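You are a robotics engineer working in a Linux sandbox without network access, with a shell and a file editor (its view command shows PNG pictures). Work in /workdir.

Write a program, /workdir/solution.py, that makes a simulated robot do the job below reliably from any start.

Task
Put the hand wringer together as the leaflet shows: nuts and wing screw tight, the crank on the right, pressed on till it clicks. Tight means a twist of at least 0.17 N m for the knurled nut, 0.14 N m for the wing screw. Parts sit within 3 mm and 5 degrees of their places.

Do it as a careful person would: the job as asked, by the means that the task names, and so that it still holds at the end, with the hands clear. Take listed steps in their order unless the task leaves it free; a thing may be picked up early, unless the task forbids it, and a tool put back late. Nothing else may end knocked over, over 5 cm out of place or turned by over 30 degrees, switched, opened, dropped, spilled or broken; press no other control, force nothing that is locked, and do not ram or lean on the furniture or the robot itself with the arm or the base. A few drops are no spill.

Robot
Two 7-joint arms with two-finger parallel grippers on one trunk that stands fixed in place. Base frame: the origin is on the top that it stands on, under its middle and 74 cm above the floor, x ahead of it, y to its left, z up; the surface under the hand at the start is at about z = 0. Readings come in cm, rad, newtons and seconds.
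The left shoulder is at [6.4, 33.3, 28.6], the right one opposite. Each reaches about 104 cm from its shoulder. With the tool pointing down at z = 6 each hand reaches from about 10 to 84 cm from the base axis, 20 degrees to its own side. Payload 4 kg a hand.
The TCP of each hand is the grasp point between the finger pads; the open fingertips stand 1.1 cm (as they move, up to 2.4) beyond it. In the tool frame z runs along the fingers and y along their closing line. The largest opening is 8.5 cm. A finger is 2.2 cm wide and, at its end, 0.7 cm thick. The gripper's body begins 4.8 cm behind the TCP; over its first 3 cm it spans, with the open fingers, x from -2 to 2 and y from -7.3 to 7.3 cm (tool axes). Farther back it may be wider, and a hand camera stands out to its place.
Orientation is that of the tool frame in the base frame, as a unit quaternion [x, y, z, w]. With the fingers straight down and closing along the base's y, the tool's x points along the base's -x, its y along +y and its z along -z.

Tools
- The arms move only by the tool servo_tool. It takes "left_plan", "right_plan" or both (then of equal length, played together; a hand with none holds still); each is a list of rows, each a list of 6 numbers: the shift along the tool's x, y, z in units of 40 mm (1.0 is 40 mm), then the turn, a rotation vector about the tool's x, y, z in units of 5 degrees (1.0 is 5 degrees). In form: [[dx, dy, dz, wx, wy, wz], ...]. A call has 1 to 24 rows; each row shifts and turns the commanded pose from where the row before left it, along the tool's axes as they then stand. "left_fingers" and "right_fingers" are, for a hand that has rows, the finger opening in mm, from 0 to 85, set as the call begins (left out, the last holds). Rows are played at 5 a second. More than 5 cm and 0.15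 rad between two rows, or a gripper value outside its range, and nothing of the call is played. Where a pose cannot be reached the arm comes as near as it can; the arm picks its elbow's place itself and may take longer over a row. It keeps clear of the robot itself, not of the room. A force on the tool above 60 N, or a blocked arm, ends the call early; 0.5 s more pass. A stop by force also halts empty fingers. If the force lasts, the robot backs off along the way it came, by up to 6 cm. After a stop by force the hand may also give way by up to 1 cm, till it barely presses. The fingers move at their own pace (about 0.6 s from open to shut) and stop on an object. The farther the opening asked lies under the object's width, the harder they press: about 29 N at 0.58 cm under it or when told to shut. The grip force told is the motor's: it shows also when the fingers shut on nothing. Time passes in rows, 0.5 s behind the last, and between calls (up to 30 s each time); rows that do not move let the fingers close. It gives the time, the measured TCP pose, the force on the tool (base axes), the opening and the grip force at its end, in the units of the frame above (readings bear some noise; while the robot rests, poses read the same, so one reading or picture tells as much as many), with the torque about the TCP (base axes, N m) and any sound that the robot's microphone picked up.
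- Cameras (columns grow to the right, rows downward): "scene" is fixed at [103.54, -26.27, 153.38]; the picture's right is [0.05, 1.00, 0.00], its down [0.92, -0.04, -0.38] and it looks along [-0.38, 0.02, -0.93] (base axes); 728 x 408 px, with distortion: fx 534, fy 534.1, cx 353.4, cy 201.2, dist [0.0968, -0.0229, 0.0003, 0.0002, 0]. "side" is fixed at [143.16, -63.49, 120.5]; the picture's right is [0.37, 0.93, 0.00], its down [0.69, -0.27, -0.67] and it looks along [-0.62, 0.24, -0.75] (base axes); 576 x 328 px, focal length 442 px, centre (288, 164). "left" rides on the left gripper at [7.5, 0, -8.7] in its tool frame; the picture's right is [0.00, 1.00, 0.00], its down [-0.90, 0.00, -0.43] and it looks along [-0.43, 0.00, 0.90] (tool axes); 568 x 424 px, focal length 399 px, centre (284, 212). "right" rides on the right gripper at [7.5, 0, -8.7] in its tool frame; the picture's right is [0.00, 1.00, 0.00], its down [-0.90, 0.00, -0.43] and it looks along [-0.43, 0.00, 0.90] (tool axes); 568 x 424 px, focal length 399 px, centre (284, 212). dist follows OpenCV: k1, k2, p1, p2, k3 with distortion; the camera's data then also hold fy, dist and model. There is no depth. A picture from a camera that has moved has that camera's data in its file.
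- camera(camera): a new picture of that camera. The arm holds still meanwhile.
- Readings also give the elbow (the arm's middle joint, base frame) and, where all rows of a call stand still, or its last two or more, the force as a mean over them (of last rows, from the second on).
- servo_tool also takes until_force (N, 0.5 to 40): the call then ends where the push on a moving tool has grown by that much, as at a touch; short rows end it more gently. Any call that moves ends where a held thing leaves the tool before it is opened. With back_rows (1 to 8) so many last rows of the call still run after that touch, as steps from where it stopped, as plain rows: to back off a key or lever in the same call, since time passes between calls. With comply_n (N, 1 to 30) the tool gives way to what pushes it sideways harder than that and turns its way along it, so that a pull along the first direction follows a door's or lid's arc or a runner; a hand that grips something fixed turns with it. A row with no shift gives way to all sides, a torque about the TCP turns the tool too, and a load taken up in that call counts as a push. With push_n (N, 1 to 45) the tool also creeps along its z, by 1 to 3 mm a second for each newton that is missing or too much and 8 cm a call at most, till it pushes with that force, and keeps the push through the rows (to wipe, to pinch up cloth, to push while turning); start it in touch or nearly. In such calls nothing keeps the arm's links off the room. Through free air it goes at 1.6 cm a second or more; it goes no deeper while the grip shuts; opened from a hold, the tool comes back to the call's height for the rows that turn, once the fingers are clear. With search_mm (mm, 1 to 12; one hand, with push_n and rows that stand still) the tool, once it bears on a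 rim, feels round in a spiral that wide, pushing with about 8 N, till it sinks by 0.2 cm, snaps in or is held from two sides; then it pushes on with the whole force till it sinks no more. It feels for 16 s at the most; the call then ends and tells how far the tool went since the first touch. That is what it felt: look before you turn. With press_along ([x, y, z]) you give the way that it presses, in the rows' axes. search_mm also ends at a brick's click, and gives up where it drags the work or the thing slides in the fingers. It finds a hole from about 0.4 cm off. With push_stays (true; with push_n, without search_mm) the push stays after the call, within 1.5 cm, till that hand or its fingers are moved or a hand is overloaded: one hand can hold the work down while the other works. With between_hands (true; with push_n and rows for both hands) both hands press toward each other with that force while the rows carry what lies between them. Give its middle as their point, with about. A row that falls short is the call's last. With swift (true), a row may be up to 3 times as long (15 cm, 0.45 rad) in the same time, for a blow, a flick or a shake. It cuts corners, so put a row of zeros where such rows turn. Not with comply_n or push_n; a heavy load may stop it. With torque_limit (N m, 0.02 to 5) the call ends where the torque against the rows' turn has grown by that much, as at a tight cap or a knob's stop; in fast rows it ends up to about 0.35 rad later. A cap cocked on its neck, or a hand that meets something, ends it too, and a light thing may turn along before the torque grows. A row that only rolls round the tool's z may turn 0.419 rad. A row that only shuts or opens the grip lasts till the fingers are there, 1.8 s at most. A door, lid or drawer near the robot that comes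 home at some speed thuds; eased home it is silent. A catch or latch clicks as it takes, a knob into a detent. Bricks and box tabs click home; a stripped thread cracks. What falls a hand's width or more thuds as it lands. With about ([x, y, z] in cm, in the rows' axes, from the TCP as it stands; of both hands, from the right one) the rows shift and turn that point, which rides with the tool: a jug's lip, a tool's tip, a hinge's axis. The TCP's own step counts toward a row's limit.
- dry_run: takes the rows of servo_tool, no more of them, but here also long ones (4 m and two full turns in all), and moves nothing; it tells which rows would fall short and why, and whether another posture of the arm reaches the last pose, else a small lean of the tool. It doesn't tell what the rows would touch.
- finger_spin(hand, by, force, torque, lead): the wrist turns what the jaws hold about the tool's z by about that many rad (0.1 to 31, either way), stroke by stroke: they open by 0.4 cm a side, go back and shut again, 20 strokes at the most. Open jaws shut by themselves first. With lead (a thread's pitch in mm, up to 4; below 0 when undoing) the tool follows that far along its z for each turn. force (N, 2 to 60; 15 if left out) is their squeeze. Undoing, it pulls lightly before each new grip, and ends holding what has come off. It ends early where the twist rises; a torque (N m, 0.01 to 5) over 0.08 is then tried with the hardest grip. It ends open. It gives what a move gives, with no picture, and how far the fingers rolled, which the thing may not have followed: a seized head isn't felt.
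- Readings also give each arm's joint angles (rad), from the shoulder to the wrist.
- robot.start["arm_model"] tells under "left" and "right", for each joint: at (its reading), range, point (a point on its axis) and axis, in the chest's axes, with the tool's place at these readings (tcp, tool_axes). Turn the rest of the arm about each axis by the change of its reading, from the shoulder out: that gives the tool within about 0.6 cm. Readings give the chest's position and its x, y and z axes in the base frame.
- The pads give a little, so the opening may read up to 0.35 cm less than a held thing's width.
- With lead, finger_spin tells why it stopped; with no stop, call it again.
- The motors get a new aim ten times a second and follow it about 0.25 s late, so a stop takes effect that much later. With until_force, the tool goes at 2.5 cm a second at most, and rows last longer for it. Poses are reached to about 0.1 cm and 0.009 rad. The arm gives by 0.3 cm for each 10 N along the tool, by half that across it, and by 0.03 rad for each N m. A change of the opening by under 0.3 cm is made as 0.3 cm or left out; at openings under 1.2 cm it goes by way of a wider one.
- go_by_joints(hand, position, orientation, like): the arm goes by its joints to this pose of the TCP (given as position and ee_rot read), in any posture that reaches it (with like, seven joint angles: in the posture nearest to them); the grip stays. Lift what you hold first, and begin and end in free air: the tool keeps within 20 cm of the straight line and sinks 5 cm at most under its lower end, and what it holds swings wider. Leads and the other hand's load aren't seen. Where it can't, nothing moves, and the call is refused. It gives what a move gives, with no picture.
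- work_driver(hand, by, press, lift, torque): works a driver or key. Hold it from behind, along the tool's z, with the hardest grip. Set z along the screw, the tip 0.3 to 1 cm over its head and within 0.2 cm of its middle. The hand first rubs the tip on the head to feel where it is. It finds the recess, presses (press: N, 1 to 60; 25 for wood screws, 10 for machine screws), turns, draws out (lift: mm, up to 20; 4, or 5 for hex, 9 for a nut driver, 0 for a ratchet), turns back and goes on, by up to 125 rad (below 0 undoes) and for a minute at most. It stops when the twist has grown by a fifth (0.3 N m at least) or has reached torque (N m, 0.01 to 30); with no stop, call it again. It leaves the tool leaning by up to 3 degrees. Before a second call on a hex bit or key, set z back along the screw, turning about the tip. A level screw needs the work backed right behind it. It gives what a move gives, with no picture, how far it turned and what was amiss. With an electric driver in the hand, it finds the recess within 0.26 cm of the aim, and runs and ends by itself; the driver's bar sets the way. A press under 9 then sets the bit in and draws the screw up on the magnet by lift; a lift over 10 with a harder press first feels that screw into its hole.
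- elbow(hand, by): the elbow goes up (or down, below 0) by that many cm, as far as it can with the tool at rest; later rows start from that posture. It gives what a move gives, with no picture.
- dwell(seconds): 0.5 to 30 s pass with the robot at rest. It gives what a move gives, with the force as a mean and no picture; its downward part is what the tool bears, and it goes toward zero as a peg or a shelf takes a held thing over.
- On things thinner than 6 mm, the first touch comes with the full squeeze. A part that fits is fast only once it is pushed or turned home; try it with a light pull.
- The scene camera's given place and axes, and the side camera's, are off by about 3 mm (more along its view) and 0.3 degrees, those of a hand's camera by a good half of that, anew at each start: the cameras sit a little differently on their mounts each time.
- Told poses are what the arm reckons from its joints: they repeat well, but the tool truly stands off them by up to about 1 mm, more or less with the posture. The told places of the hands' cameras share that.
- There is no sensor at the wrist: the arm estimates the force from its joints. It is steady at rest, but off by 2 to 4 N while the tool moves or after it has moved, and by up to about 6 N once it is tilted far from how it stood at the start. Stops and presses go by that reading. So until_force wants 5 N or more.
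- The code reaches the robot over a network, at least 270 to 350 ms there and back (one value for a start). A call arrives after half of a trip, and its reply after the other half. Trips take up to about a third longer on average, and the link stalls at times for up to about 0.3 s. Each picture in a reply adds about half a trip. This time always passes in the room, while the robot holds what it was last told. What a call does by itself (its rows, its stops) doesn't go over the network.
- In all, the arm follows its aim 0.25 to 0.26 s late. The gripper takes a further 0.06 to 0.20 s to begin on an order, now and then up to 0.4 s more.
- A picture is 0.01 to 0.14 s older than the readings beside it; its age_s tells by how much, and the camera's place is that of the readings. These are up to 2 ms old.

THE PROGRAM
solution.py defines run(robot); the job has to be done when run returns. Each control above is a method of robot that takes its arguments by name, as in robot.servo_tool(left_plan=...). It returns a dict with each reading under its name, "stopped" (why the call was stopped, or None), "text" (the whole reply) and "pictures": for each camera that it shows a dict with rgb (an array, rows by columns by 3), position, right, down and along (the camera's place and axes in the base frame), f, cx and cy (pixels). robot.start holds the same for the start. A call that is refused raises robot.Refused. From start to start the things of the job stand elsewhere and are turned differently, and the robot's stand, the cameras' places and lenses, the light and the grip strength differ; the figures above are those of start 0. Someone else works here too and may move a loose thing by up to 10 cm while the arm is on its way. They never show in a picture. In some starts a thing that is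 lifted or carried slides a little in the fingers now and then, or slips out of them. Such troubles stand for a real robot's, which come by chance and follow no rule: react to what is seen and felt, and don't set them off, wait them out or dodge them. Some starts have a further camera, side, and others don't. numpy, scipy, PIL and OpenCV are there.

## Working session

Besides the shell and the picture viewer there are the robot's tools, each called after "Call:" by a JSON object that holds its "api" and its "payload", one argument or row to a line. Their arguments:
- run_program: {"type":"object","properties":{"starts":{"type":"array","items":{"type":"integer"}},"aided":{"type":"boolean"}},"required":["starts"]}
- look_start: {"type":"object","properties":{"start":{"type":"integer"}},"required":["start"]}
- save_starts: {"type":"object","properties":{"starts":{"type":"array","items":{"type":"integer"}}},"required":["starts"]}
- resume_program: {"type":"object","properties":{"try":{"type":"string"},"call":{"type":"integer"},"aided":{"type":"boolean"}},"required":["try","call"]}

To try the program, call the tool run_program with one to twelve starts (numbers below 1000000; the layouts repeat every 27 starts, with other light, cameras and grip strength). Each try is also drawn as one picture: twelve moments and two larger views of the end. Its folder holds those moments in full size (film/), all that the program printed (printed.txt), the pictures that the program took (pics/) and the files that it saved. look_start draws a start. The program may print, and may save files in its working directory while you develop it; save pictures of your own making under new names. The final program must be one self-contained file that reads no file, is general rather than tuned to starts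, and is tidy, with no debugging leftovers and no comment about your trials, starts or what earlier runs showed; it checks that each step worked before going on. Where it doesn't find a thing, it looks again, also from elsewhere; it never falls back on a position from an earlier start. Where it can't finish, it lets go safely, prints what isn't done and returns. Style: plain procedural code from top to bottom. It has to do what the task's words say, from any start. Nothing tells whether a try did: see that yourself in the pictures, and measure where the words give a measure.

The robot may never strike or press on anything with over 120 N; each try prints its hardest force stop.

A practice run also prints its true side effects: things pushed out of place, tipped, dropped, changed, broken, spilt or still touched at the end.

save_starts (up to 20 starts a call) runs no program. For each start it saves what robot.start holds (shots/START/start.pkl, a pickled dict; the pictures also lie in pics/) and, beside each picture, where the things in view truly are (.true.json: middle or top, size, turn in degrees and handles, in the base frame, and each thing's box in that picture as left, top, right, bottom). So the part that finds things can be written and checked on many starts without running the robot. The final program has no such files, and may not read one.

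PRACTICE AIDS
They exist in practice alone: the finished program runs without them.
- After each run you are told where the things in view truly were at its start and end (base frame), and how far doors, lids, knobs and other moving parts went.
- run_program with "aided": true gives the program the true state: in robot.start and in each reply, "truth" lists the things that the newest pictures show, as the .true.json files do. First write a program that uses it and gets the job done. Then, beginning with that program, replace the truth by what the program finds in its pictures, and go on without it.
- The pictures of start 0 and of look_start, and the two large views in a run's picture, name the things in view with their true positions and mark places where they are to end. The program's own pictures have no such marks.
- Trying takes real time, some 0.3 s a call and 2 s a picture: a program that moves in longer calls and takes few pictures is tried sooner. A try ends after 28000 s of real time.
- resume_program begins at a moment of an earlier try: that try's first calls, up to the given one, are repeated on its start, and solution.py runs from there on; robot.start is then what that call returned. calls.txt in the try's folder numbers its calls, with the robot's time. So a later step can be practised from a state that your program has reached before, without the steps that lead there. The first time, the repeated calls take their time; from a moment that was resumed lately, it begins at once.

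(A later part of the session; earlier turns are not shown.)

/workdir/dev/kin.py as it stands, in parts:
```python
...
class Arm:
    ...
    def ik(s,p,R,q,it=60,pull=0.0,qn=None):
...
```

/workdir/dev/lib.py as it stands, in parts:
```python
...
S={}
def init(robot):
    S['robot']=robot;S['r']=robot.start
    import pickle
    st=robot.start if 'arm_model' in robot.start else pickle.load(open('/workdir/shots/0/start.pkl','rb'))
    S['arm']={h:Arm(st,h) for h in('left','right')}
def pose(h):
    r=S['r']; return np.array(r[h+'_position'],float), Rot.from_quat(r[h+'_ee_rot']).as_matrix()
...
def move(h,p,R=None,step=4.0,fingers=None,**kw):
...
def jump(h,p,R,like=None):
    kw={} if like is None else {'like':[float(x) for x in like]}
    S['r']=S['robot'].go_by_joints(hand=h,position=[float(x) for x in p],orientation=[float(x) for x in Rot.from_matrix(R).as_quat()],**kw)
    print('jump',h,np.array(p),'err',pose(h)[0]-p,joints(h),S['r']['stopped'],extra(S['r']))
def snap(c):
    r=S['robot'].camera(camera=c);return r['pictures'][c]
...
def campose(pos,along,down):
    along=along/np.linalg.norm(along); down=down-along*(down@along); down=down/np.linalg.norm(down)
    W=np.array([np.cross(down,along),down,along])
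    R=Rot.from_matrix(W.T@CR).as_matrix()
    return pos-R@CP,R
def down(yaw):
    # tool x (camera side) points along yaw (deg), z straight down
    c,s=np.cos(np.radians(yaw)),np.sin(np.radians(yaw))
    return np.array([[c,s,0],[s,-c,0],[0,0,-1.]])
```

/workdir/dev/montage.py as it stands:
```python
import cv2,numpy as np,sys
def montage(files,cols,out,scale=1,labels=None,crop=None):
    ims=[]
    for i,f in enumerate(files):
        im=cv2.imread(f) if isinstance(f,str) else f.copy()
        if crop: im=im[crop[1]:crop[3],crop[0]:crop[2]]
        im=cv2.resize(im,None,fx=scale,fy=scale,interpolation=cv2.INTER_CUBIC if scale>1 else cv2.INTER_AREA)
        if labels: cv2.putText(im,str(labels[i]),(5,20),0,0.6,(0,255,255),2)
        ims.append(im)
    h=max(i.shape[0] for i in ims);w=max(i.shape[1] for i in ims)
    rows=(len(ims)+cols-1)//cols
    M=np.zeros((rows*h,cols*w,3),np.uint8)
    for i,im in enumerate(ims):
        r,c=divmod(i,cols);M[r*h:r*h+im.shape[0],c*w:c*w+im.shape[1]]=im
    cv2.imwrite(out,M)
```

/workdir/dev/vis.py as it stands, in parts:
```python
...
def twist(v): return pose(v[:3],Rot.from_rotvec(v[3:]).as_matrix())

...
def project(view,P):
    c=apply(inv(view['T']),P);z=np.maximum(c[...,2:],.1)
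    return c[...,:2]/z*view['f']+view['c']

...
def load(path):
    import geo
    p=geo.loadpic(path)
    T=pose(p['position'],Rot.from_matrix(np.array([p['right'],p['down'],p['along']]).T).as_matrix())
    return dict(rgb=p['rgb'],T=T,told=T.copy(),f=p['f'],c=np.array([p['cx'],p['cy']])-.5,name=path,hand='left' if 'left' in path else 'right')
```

View /workdir/v/a.png

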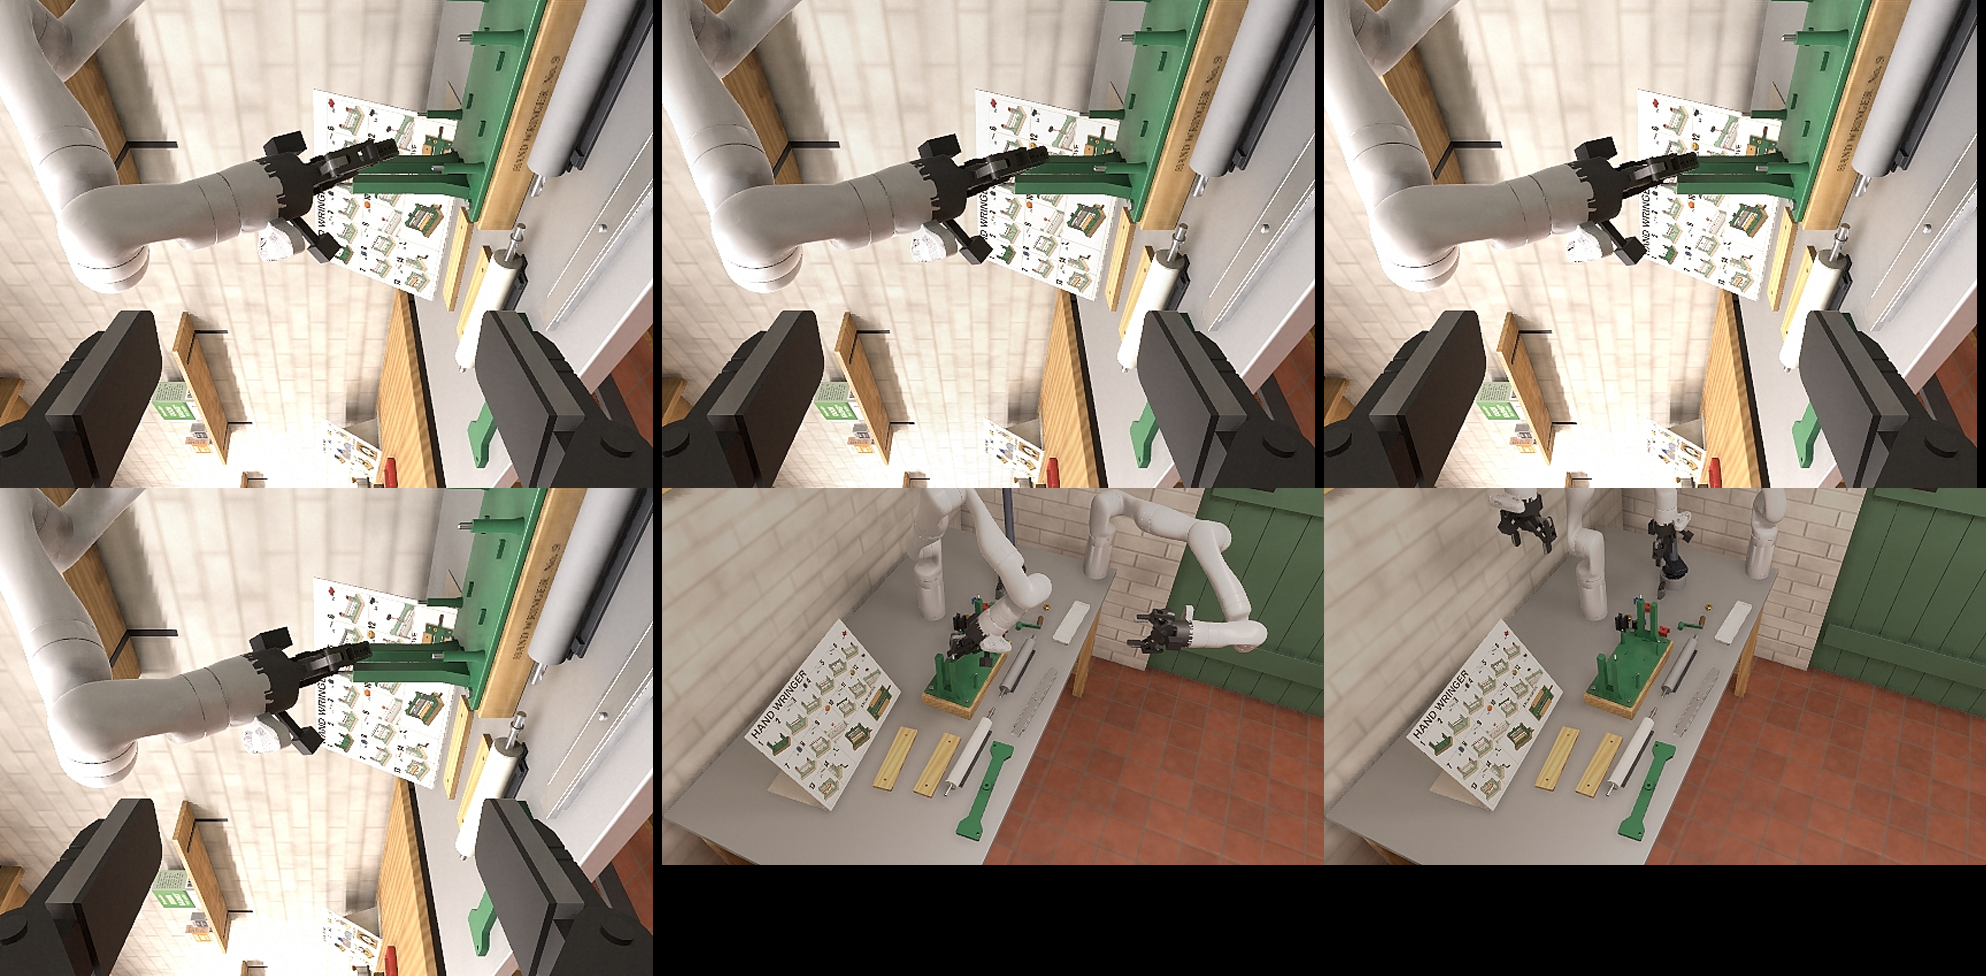

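```bash
cd /workdir
cat > solution.py <<'E'
import sys; sys.path.insert(0,'/workdir/dev')
from lib import *
def grip(h,w):
    S['r']=S['robot'].servo_tool(**{h+'_plan':[[0]*6]*3,h+'_fingers':w});print(S['r'][h+'_width'],S['r'][h+'_finger_force'],S['r']['clock'])
def run(robot):
    sys.stdout=open('log.txt','w')
    init(robot)
    move('left',[35,25,40])
    jump('right',[58,-16,40],down(90),[.3,.6,0,1.4,0,1.2,-1])
    move('right',[58,-12,22],down(90))
    p,R=campose(np.array([58,20,29.]),np.array([0,-1,0.]),np.array([1,0,0.]))
    q,ok=S['arm']['left'].ik(p,R,[0,.5,0,1.5,0,1.2,0],200,.03)
    jump('left',p,R,q)
    snap('left');grip('right',52);snap('left');grip('right',20);snap('left')
    move('right',[58,-12,22],down(0));snap('left');grip('right',85)
    move('right',[58,-12,10],down(0));snap('left')
    move('right',[58,-12,10],down(90));snap('left')
    for i in range(3):
        S['r']=robot.servo_tool(right_plan=[[0]*6]);print(pose('right')[0],snap('right')['position'])
    for i in range(5):
        S['r']=robot.servo_tool(right_plan=[[.01,0,0,0,0,0]]);print(pose('right')[0],snap('right')['position'])
    for i in range(3):
        S['r']=robot.servo_tool(right_plan=[[0,0,-1,0,0,0]]*3);print(pose('right')[0],snap('right')['position'])
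        S['r']=robot.servo_tool(right_plan=[[0,0,1,0,0,0]]*3);print(pose('right')[0],snap('right')['position'])
        S['r']=robot.servo_tool(right_plan=[[0]*6]*3);print(pose('right')[0],snap('right')['position'])
    print(S['r']['text'],S['r'].keys())
    sys.stdout.flush()
E
```

```text
(no output)
```

Call:
{"api": "run_program", "payload": {
  "starts": [0]
}}

```text
start 0: the program ran to its end; ended at 81 s after 50 calls; force stops 0; side effects: none; picture: runs/007_start0/film.png
truly, at the start (base frame, cm): drip pan middle [29.6, 10.6, 0.8], turned 131.0 degrees; bearing block middle [22.1, -22.1, 2.8], turned 104.0 degrees; bearing block middle [17.7, -26.6, 2.8], turned 131.0 degrees; long roller middle [67.3, -40.2, 2.2], turned -135.0 degrees; short roller middle [42.6, -15.4, 2.2], turned -135.0 degrees; pressure block middle [25.1, -14.1, 1.5], turned 134.0 degrees; pressure block middle [11.4, -14.4, 1.5], turned 150.0 degrees; coil spring middle [18.4, -18.8, 1.1], turned 100.0 degrees; coil spring middle [6.5, -17.4, 1.1], turned 159.0 degrees; pressure bar middle [56.9, -15.7, 0.8], turned 131.0 degrees; thrust pad middle [31.7, -14.6, 0.5], turned 167.0 degrees; top bar middle [79.4, -40.2, 1.0], turned 140.0 degrees; feed board middle [67.7, -50.0, 0.6], turned 138.0 degrees; feed board middle [61.5, -60.3, 0.6], turned 144.0 degrees; knurled nut middle [14.1, -23.1, 0.8], turned 156.0 degrees; knurled nut middle [19.1, 5.8, 0.8], turned 148.0 degrees
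truly, at the end (base frame, cm): drip pan middle [29.6, 10.6, 0.8], turned 131.0 degrees; bearing block middle [22.1, -22.1, 2.8], turned 104.0 degrees; bearing block middle [17.7, -26.6, 2.8], turned 131.0 degrees; long roller middle [67.3, -40.2, 2.2], turned -135.0 degrees; short roller middle [42.6, -15.4, 2.2], turned -135.0 degrees; pressure block middle [25.1, -14.1, 1.5], turned 134.0 degrees; pressure block middle [11.4, -14.4, 1.5], turned 150.0 degrees; coil spring middle [18.4, -18.8, 1.1], turned 100.0 degrees; coil spring middle [6.5, -17.4, 1.1], turned 159.0 degrees; pressure bar middle [56.9, -15.7, 0.8], turned 131.0 degrees; top bar middle [79.4, -40.2, 1.0], turned 140.0 degrees; feed board middle [67.7, -50.0, 0.6], turned 138.0 degrees; feed board middle [61.5, -60.3, 0.6], turned 144.0 degrees; knurled nut middle [19.1, 5.8, 0.8], turned 148.0 degrees; wing screw middle [5.7, -7.1, 2.9], turned 135.0 degrees; crank handle middle [24.6, -3.3, 1.0], turned -142.0 degrees
```

```bash
cd /workdir; sed 's/[a-z]* joints allow.*//' runs/007_start0/log.txt | cut -c1-200 | grep -v "^left_\|^right_\|^chest"; python3 - <<'E'
import sys; sys.path.insert(0,'/workdir/dev')
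from fitgeo import *
import glob
fs=sorted(glob.glob('runs/007_start0/pics/*_left.png'))[1:]
ims=[]
for f,z in zip(fs,(22,22,22,22,10,10)):
    v=load(f);v['T']=v['told']@twist(np.array([.23,.04,-.12,0,0,0]))
    s=24;z0,z1=(-4,18) if z==22 else (10,32)
    X,Z=np.meshgrid(np.arange(-12,12,1/s),np.arange(z1,z0,-1/s))
    uv=project(v,np.stack([58+X,-12+0*X,z+Z],-1)).astype(np.float32)
    im=cv2.remap(v['rgb'][:,:,::-1],uv,None,cv2.INTER_CUBIC);im=(255*(im/255.)**.6).astype(np.uint8)
    for k in range(-12,12,2): cv2.line(im,((k+12)*s,0),((k+12)*s,2000),(0,0,255) if k==0 else (255,200,0),1);cv2.putText(im,str(k),((k+12)*s+2,12),0,.4,(0,0,255))
    for k in range(z0,z1,2): cv2.line(im,(0,(z1-k)*s),(2000,(z1-k)*s),(0,0,255) if k==0 else (255,200,0),1);cv2.putText(im,str(k),(0,(z1-k)*s-2),0,.4,(0,0,255))
    ims.append(im)
montage(ims,3,'v/a.png')
E
```

```text
move left [35. 25. 40.] err [ 0.04 -0.08 -0.02] [0. 0. 0.] F [0.2, -0.6, -1.4] w 8.53 0.0 q [ 0.51 -0.04  0.23  1.6   0.01  1.58  2.86] None 
jump right [ 58 -16  40] err [0.01 0.03 0.  ] [ 0.04  0.72 -0.89  0.67  0.57  1.9   0.99] None 
move right [ 58. -12.  22.] err [ 0.01 -0.06 -0.06] [0. 0. 0.] F [-1.5, -0.3, 1.1] w 8.53 0.1 q [-0.02  0.82 -0.89  1.17  0.61  1.41  0.78] None 
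jump left [61.03  8.92 29.  ] err [ 0.02 -0.08  0.05] [-0.18  1.29 -0.43  0.74 -1.    1.87 -2.73] None 
5.25 0.0 36.0
2.03 0.0 38.2
move right [ 58. -12.  22.] err [ 0.02 -0.06 -0.03] [ 0.    0.   -0.11] F [0.8, 1.0, -1.8] w 2.03 0.1 q [ 0.13  0.72 -0.52  1.18  0.34  1.32 -0.61] None 
8.53 0.0 44.3
move right [ 58. -12.  10.] err [ 0.11 -0.06  0.04] [0.   0.   0.11] F [-1.0, 1.1, 0.6] w 8.53 0.1 q [ 0.13  0.85 -0.48  1.35  0.41  1.04 -0.68] None 
move right [ 58. -12.  10.] err [-0.09 -0.02  0.04] [-0.   -0.32 -0.08] F [-1.0, -1.0, -0.8] w 8.53 0.0 q [-0.03  0.95 -0.83  1.35  0.73  1.15  0.68] None 
[ 57.92 -12.01  10.04] [57.85 -4.47 18.77]
[ 57.92 -12.01  10.04] [57.85 -4.48 18.77]
[ 57.92 -12.01  10.04] [57.85 -4.48 18.77]
[ 57.92 -12.01  10.04] [57.85 -4.48 18.77]
[ 57.94 -11.89  10.06] [57.87 -4.36 18.76]
[ 57.94 -11.9   10.06] [57.87 -4.37 18.77]
[ 57.94 -11.9   10.05] [57.87 -4.37 18.77]
[ 57.94 -11.79  10.04] [57.85 -4.26 18.75]
[ 57.9  -11.79  21.95] [57.84 -4.29 30.68]
[ 58.01 -11.81  10.12] [57.93 -4.3  18.82]
[ 57.99 -11.8   10.08] [57.93 -4.3  18.8 ]
[ 57.91 -11.77  22.  ] [57.82 -4.22 30.71]
[ 57.98 -11.85  10.08] [57.9  -4.32 18.83]
[ 57.97 -11.85  10.08] [57.89 -4.32 18.81]
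[ 57.88 -11.72  22.13] [57.78 -4.26 30.88]
[ 57.91 -11.81  10.07] [57.83 -4.3  18.79]
[ 57.9  -11.82  10.1 ] [57.82 -4.3  18.81]
clock: 80.5
```

View /workdir/v/a.png

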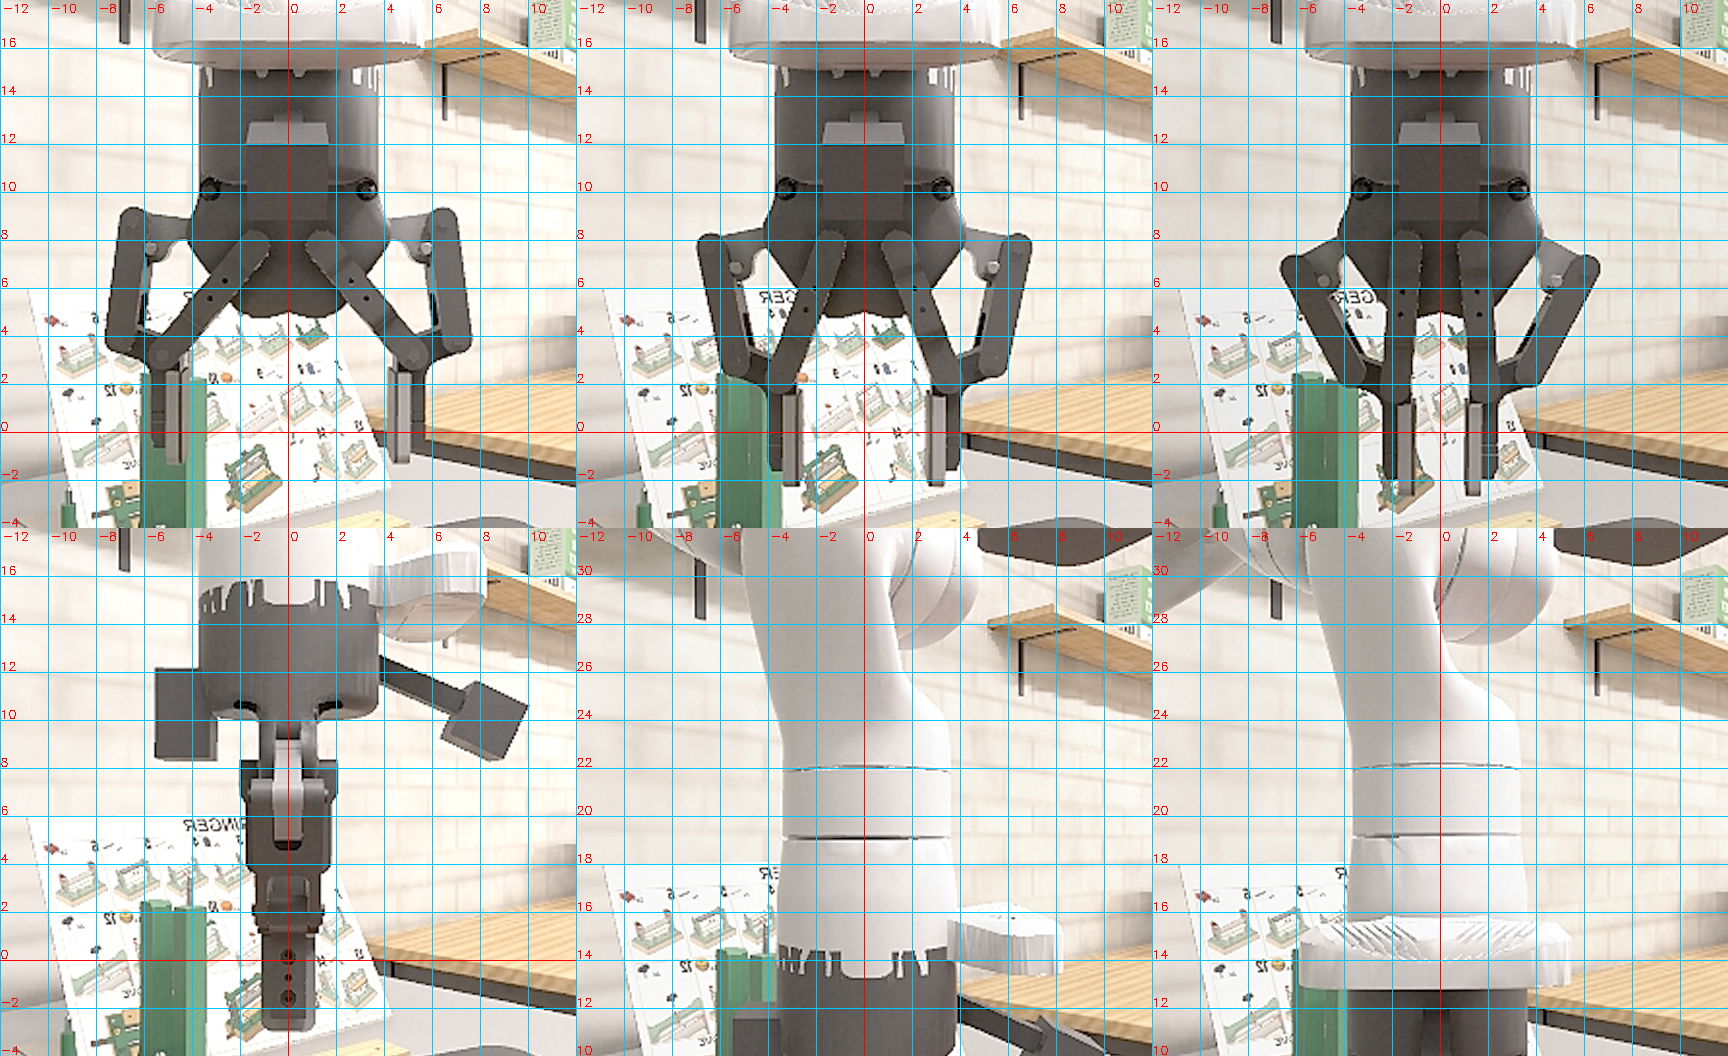

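```bash
cd /workdir; ls; wc -l dev/*.py solution.py
```

```text
dev
pics
runs
shots
solution.py
start0
v
   44 dev/fitfing.py
   64 dev/fitgeo.py
   28 dev/geo.py
   31 dev/kin.py
   50 dev/lib.py
   61 dev/models.py
   15 dev/montage.py
    7 dev/truth.py
  113 dev/vis.py
   27 solution.py
  440 total
```

```bash
cd /workdir/dev; cat vis.py models.py
```

```text
import numpy as np, cv2
from scipy.spatial import ConvexHull
from scipy.spatial.transform import Rotation as Rot

def unit(v):
    v=np.asarray(v,float); return v/np.linalg.norm(v,axis=-1,keepdims=True)
def pose(p=(0,0,0),R=None):
    T=np.eye(4);T[:3,3]=p
    if R is not None:T[:3,:3]=R
    return T
def turn(x=0,y=0,z=0): return pose(R=Rot.from_rotvec(np.radians([x,y,z])).as_matrix())
def shift(x=0,y=0,z=0): return pose((x,y,z))
def inv(T): return pose(-T[:3,:3].T@T[:3,3],T[:3,:3].T)
def apply(T,P): return np.asarray(P,float)@T[:3,:3].T+T[:3,3]
def twist(v): return pose(v[:3],Rot.from_rotvec(v[3:]).as_matrix())

def box(xs,ys,zs): return np.array([[x,y,z] for x in xs for y in ys for z in zs],float)
def rod(profile,x=0,y=0,sides=24):
    a=(np.arange(sides)+.5)*2*np.pi/sides
    return np.concatenate([np.c_[x+r*np.cos(a),y+r*np.sin(a),np.full(sides,z)] for r,z in profile])
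def along_x(V): return V[:,[2,0,1]]
def mirrored(solids,axes='xy'):
    for k in axes: solids=solids+[V*np.where(np.arange(3)=='xy'.index(k),-1,1) for V in solids]
    return solids

def shape(solids,holes=(),spacing=.25):
    """holes: (x,y,z,r) rims on faces that look up"""
    planes=[];E=[]
    for i,V in enumerate(solids):
        H=ConvexHull(V);eq=H.equations
        planes.append(np.unique(eq.round(5),axis=0))
        for f in range(len(eq)):
            for k,g in enumerate(H.neighbors[f]):
                if g>f and eq[f,:3]@eq[g,:3]<.9995:
                    a,b=np.delete(H.simplices[f],k)
                    n=max(1,int(round(np.linalg.norm(V[a]-V[b])/spacing)))
                    for t in (np.arange(n)+.5)/n: E.append((i,a,b,t,*eq[f,:3],*eq[g,:3]))
    solids=list(solids)
    for x,y,z,r in holes:
        solids.append(rod([(r,z)],x,y,12))
        for a in range(12):
            o=unit(np.array([x,y,z])-(solids[-1][a]+solids[-1][(a+1)%12])/2)
            E.append((len(solids)-1,a,(a+1)%12,.5,0,0,1,0,0,1))
    E=np.array(E);off=np.r_[0,np.cumsum([len(V) for V in solids])];V=np.concatenate(solids)
    ia=(off[E[:,0].astype(int)]+E[:,1]).astype(int);ib=(off[E[:,0].astype(int)]+E[:,2]).astype(int);t=E[:,3:4]
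    P=V[ia]*(1-t)+V[ib]*t;N1=E[:,4:7];N2=E[:,7:10]
    c=(N1*N2).sum(1)[:,None]
    keep=np.ones(len(P),bool)
    for A,B in((N1,N2),(N2,N1)):
        tang=A-c*B;tang/=np.linalg.norm(tang,axis=1,keepdims=True)+1e-9
        for Q in (P+.03*tang-.004*B,P+.03*A):
            for pl in planes: keep&=(Q@pl[:,:3].T+pl[:,3]).max(1)>0
    keep|=c[:,0]>.9999
    crease=(c[:,0]<.8)|(c[:,0]>.9999)
    return dict(planes=planes,solids=solids[:len(planes)],P=P[keep],T=unit(V[ib]-V[ia])[keep],N1=N1[keep],N2=N2[keep],crease=crease[keep],ia=ia[keep],ib=ib[keep],t=t[keep])

def hidden(P,eye,planes,slack=.08):
    D=eye-P;L=np.linalg.norm(D,axis=1);out=np.zeros(len(P),bool)
    for pl in planes:
        s=P@pl[:,:3].T+pl[:,3]+.01;k=D@pl[:,:3].T
        t=-s/np.where(np.abs(k)<1e-9,1e-9,k)
        lo=np.where(k<0,t,-np.inf).max(1);hi=np.where(k>=0,t,np.inf).min(1)
        out|=np.maximum(lo,slack/L)<np.minimum(hi,1)
    return out

def project(view,P):
    c=apply(inv(view['T']),P);z=np.maximum(c[...,2:],.1)
    return c[...,:2]/z*view['f']+view['c']

def visible(view,sh,T,others=()):
    eye=apply(inv(T),view['T'][:3,3]);D=unit(eye-sh['P'])
    a=(D*sh['N1']).sum(1);b=(D*sh['N2']).sum(1)
    idx=np.flatnonzero((a*b<0)|(sh['crease']&(a>0)&(b>0)))
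    uv=project(view,apply(T,sh['P'][idx]));h,w=view['rgb'].shape[:2]
    idx=idx[(uv[:,0]>4)&(uv[:,0]<w-5)&(uv[:,1]>4)&(uv[:,1]<h-5)]
    idx=idx[~hidden(sh['P'][idx],eye,sh['planes'])]
    for s2,T2 in others:
        idx=idx[~hidden(apply(inv(T2)@T,sh['P'][idx]),apply(inv(T2),view['T'][:3,3]),s2['planes'])]
    return idx

def normals(view,sh,T,idx):
    P=sh['P'][idx];uv=project(view,apply(T,P))
    t=unit(project(view,apply(T,P+.01*sh['T'][idx]))-uv+1e-9)
    return uv,np.c_[t[:,1],-t[:,0]]

def find_edges(view,uv,n,reach):
    if 'smooth' not in view: view['smooth']=cv2.GaussianBlur(view['rgb'].astype(np.float32),(0,0),.7)
    s=np.arange(-reach-1.5,reach+1.6,.5);t=np.c_[-n[:,1],n[:,0]];prof=0
    for k in(-1.5,0,1.5):
        q=(uv[:,None]+k*t[:,None]+s[None,:,None]*n[:,None]).astype(np.float32)
        prof=prof+cv2.remap(view['smooth'],q,None,cv2.INTER_LINEAR,borderMode=cv2.BORDER_REPLICATE)/3
    g=np.linalg.norm(prof[:,2:]-prof[:,:-2],axis=2);s=s[2:-2]
    m=g[:,1:-1];peak=(m>g[:,:-2])&(m>=g[:,2:])
    score=np.where(peak,m/(m+15)*np.exp(-.5*(s/reach)**2),0);k=score.argmax(1);i=np.arange(len(uv))
    a,b,c=g[i,k],g[i,k+1],g[i,k+2]
    d=s[k]+.25*(a-c)/np.minimum(a-2*b+c,-1e-6)
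    ok=peak[i,k]&(b>3)
    return np.where(ok,d,0),np.where(ok,b/(b+10),0)

def overlay(view,items,scale=2,others=()):
    im=cv2.resize(view['rgb'][:,:,::-1],None,fx=scale,fy=scale,interpolation=cv2.INTER_CUBIC)
    for sh,T in items:
        idx=visible(view,sh,T,[o for o in list(items)+list(others) if o[1] is not T])
        for u in project(view,apply(T,sh['P'][idx])):
            cv2.circle(im,tuple(((u+.5)*scale*8-4).astype(int)),8,(255,0,255),-1,cv2.LINE_AA,3)
    return im

MOUNT=pose((7.5,0,-8.7),Rot.from_matrix(np.array([[0,1,0],[-0.9026,0,-0.4304],[-0.4304,0,0.9026]]).T).as_matrix())
def load(path):
    import geo
    p=geo.loadpic(path)
    T=pose(p['position'],Rot.from_matrix(np.array([p['right'],p['down'],p['along']]).T).as_matrix())
    return dict(rgb=p['rgb'],T=T,told=T.copy(),f=p['f'],c=np.array([p['cx'],p['cy']])-.5,name=path,hand='left' if 'left' in path else 'right')
from vis import *
G={}
def frame(p):
    g=type('g',(),p)
    post=np.r_[box((g.pu0,g.pu1),(g.pv0,g.pv1),(g.plz,g.pz-g.pch)),box((g.pu0+g.pcu,g.pu1-g.pcu),(g.pv0+g.pcv,g.pv1),(g.pz,))]
    foot=np.r_[box((g.pu0,g.pu1),(g.pv1,g.fv),(g.plz,)),box((g.pu0,g.pu1),(g.pv1,g.pv1+.01),(g.fz,))]
    q=mirrored([post,foot,box((g.lu0,g.lu1),(g.lv0,g.lv1),(g.plz,g.lz)),rod([(g.cr,g.plz),(g.cr,g.cz)],g.cu,g.cv),rod([(g.nr,g.cz),(g.nr,g.nz-.15),(g.nr-.12,g.nz)],g.cu,g.cv),rod([(.72,g.plz),(.72,g.bz)],g.bu,g.bv,6)])
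    q+=mirrored([box((g.pu0,g.pu1),(-g.pv0,g.pv0),(g.plz,g.sz)),box((g.eu0,g.pu0),(-g.ev,g.ev),(g.plz,g.lz))],'x')
    q+=[rod([(g.sr,g.pz),(g.sr,g.tz-.1),(g.sr-.1,g.tz)],s*g.su,s*g.sv) for s in(1,-1)]
    return q+[box((-g.wu,g.wu),(-g.wv,g.wv),(0,g.wz)),box((-g.plu,g.plu),(-g.plv,g.plv),(g.wz,g.plz))],[]
G['frame']=(frame,dict(pu0=11.95,pu1=14.05,pv0=1.3,pv1=3.1,plz=4.8,pz=20.3,pch=.4,pcu=.05,pcv=.3,fv=4.2,fz=8.,lu0=3.2,lu1=4.8,lv0=3.,lv1=3.4,lz=5.6,cr=.55,cz=9.9,cu=7.5,cv=6.25,nr=.28,nz=11.2,bz=5.4,bu=13.5,bv=5.8,sz=6.6,eu0=11.2,ev=1.,sr=.35,tz=22.6,su=13.,sv=2.2,wu=16.,wv=8.,wz=4.2,plu=15.2,plv=7.4))
def bearing(p):
    g=type('g',(),p)
    wall=np.array([[x,y,z] for x in(-g.u,g.u) for y,z in((g.s0,g.sz),(g.v0,g.sz),(g.v0,g.h),(g.s1,g.h))])
    return [box((-g.u,g.u),(-g.v0,g.v0),(0,g.sz))]+mirrored([wall],'y')+mirrored([box((g.u0,g.u),(g.v0,g.v1),(0,g.h))]),[]
G['bearing']=(bearing,dict(u=1.45,u0=1.12,v0=1.25,v1=1.8,h=5.65,sz=1.6,s0=.45,s1=.75))
def block(p):
    g=type('g',(),p)
    return [box((-g.u,g.u),(-g.v0,g.v0),(0,g.h)),rod([(g.r,g.h),(g.r,g.t-.12),(g.r-.1,g.t)])]+mirrored([box((g.u0,g.u),(g.v0,g.v1),(0,g.h))]),[]
G['block']=(block,dict(u=1.45,u0=1.12,v0=1.25,v1=1.8,h=1.8,r=.35,t=3.))
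def spring(p): return [rod([(p['r'],0),(p['r'],p['h'])])],[]
G['spring']=(spring,dict(r=.8,h=2.2))
G['pad']=(spring,dict(r=1.2,h=1.0))
def nut(p): return [rod([(p['r0'],0),(p['r0'],p['z'])]),rod([(p['r'],p['z']),(p['r'],p['h'])])],[(0,0,p['h'],p['b'])]
G['nut']=(nut,dict(r0=.9,z=.5,r=1.25,h=1.6,b=.33))
def crank(p):
    g=type('g',(),p)
    # x: bore axis, from the mouth outward; y: toward the handle
    return [along_x(rod([(g.r,0),(g.r,g.l)])),box((g.a0,g.a1),(0,g.al),(-g.aw,g.aw)),along_x(rod([(g.h0,g.a1),(g.h1,g.hm),(g.h2,g.hl-.25),(g.h2-.25,g.hl)],g.arm,0))],[]
G['crank']=(crank,dict(r=1.,l=2.6,a0=2.0,a1=2.6,al=7.1,aw=.6,arm=6.5,h0=.65,h1=.95,h2=.93,hm=5.,hl=7.3))
def wing(p):
    g=type('g',(),p)
    w=np.array([[x*s,y,z] for s in(1,-1) for y in(-g.t,g.t) for x,z in((g.w,g.z0),(g.w,g.z1))])
    return [rod([(g.r,0),(g.r,g.h)]),w],[]
G['wing']=(wing,dict(r=.8,h=2.6,t=.45,w=2.2,z0=1.0,z1=2.5))
def holder(p): return [box((-p['a'],p['a']),(-p['a'],p['a']),(0,p['h']))],[]
G['holder']=(holder,dict(a=1.1,h=3.5))
def roller(p):
    g=type('g',(),p)
    return [along_x(rod([(g.r-.1,-g.l),(g.r,.1-g.l),(g.r,g.l-.1),(g.r-.1,g.l)],sides=32)),along_x(rod([(g.s,-g.e0),(g.s,g.e1)]))]+([along_x(rod([(g.cr,g.c0),(g.cr,g.c1)]))] if 'cr' in p else []),[]
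G['long']=(roller,dict(r=1.8,l=11.3,s=.5,e0=14.8,e1=16.8,cr=.7,c0=14.7,c1=15.1))
G['short']=(roller,dict(r=1.8,l=11.3,s=.5,e0=14.8,e1=14.8))
def board(p): return [box((-p['l'],p['l']),(-p['w'],p['w']),(0,p['h']))],[(s*p['u'],0,p['h'],p['r']) for s in(1,-1)]
G['board']=(board,dict(l=10.,w=2.6,h=1.1,u=7.5,r=.35))
def topbar(p):
    g=type('g',(),p)
    end=np.r_[box((g.u0,),(-g.w0,g.w0),(0,g.h)),box((g.u1,g.l),(-g.w1,g.w1),(0,g.h))]
    return [box((-g.u0,g.u0),(-g.w0,g.w0),(0,g.h)),rod([(g.r,g.h),(g.r,g.t)])]+mirrored([end],'x'),[(0,0,g.t,g.b)]+[(s*g.su,s*g.sv,g.h,g.sr) for s in(1,-1)]
G['topbar']=(topbar,dict(u0=9.3,u1=11.,l=14.5,w0=1.7,w1=3.1,h=1.2,r=1.1,t=2.,b=.45,su=13.,sv=2.2,sr=.4))
def bar(p):
    g=type('g',(),p)
    return [box((-g.l,g.l),(-g.w0,g.w0),(0,g.h)),box((-g.u,g.u),(-g.w1,g.w1),(0,g.h)),rod([(g.r,g.h),(g.r,g.t)])],[]
G['bar']=(bar,dict(l=14.5,w0=1.2,w1=1.7,u=11.5,h=1.,r=.3,t=1.5))
def pan(p):
    g=type('g',(),p)
    return [box((-g.l,g.l),(-g.w,g.w),(0,g.f))]+mirrored([box((-g.l,g.l),(g.w-g.t,g.w),(g.f,g.h))],'y')+mirrored([box((g.l-g.t,g.l),(-g.w,g.w),(g.f,g.h))],'x'),[]
G['pan']=(pan,dict(l=11.,w=2.9,h=1.6,f=.2,t=.2))
def fingers(p):
    g=type('g',(),p)
    return mirrored([box((-g.x,g.x),(g.y,g.y+g.t),(g.z0,g.z1))],'y'),[]
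G['fingers']=(fingers,dict(x=1.1,y=4.26,t=.7,z0=-2.6,z1=1.1))
```

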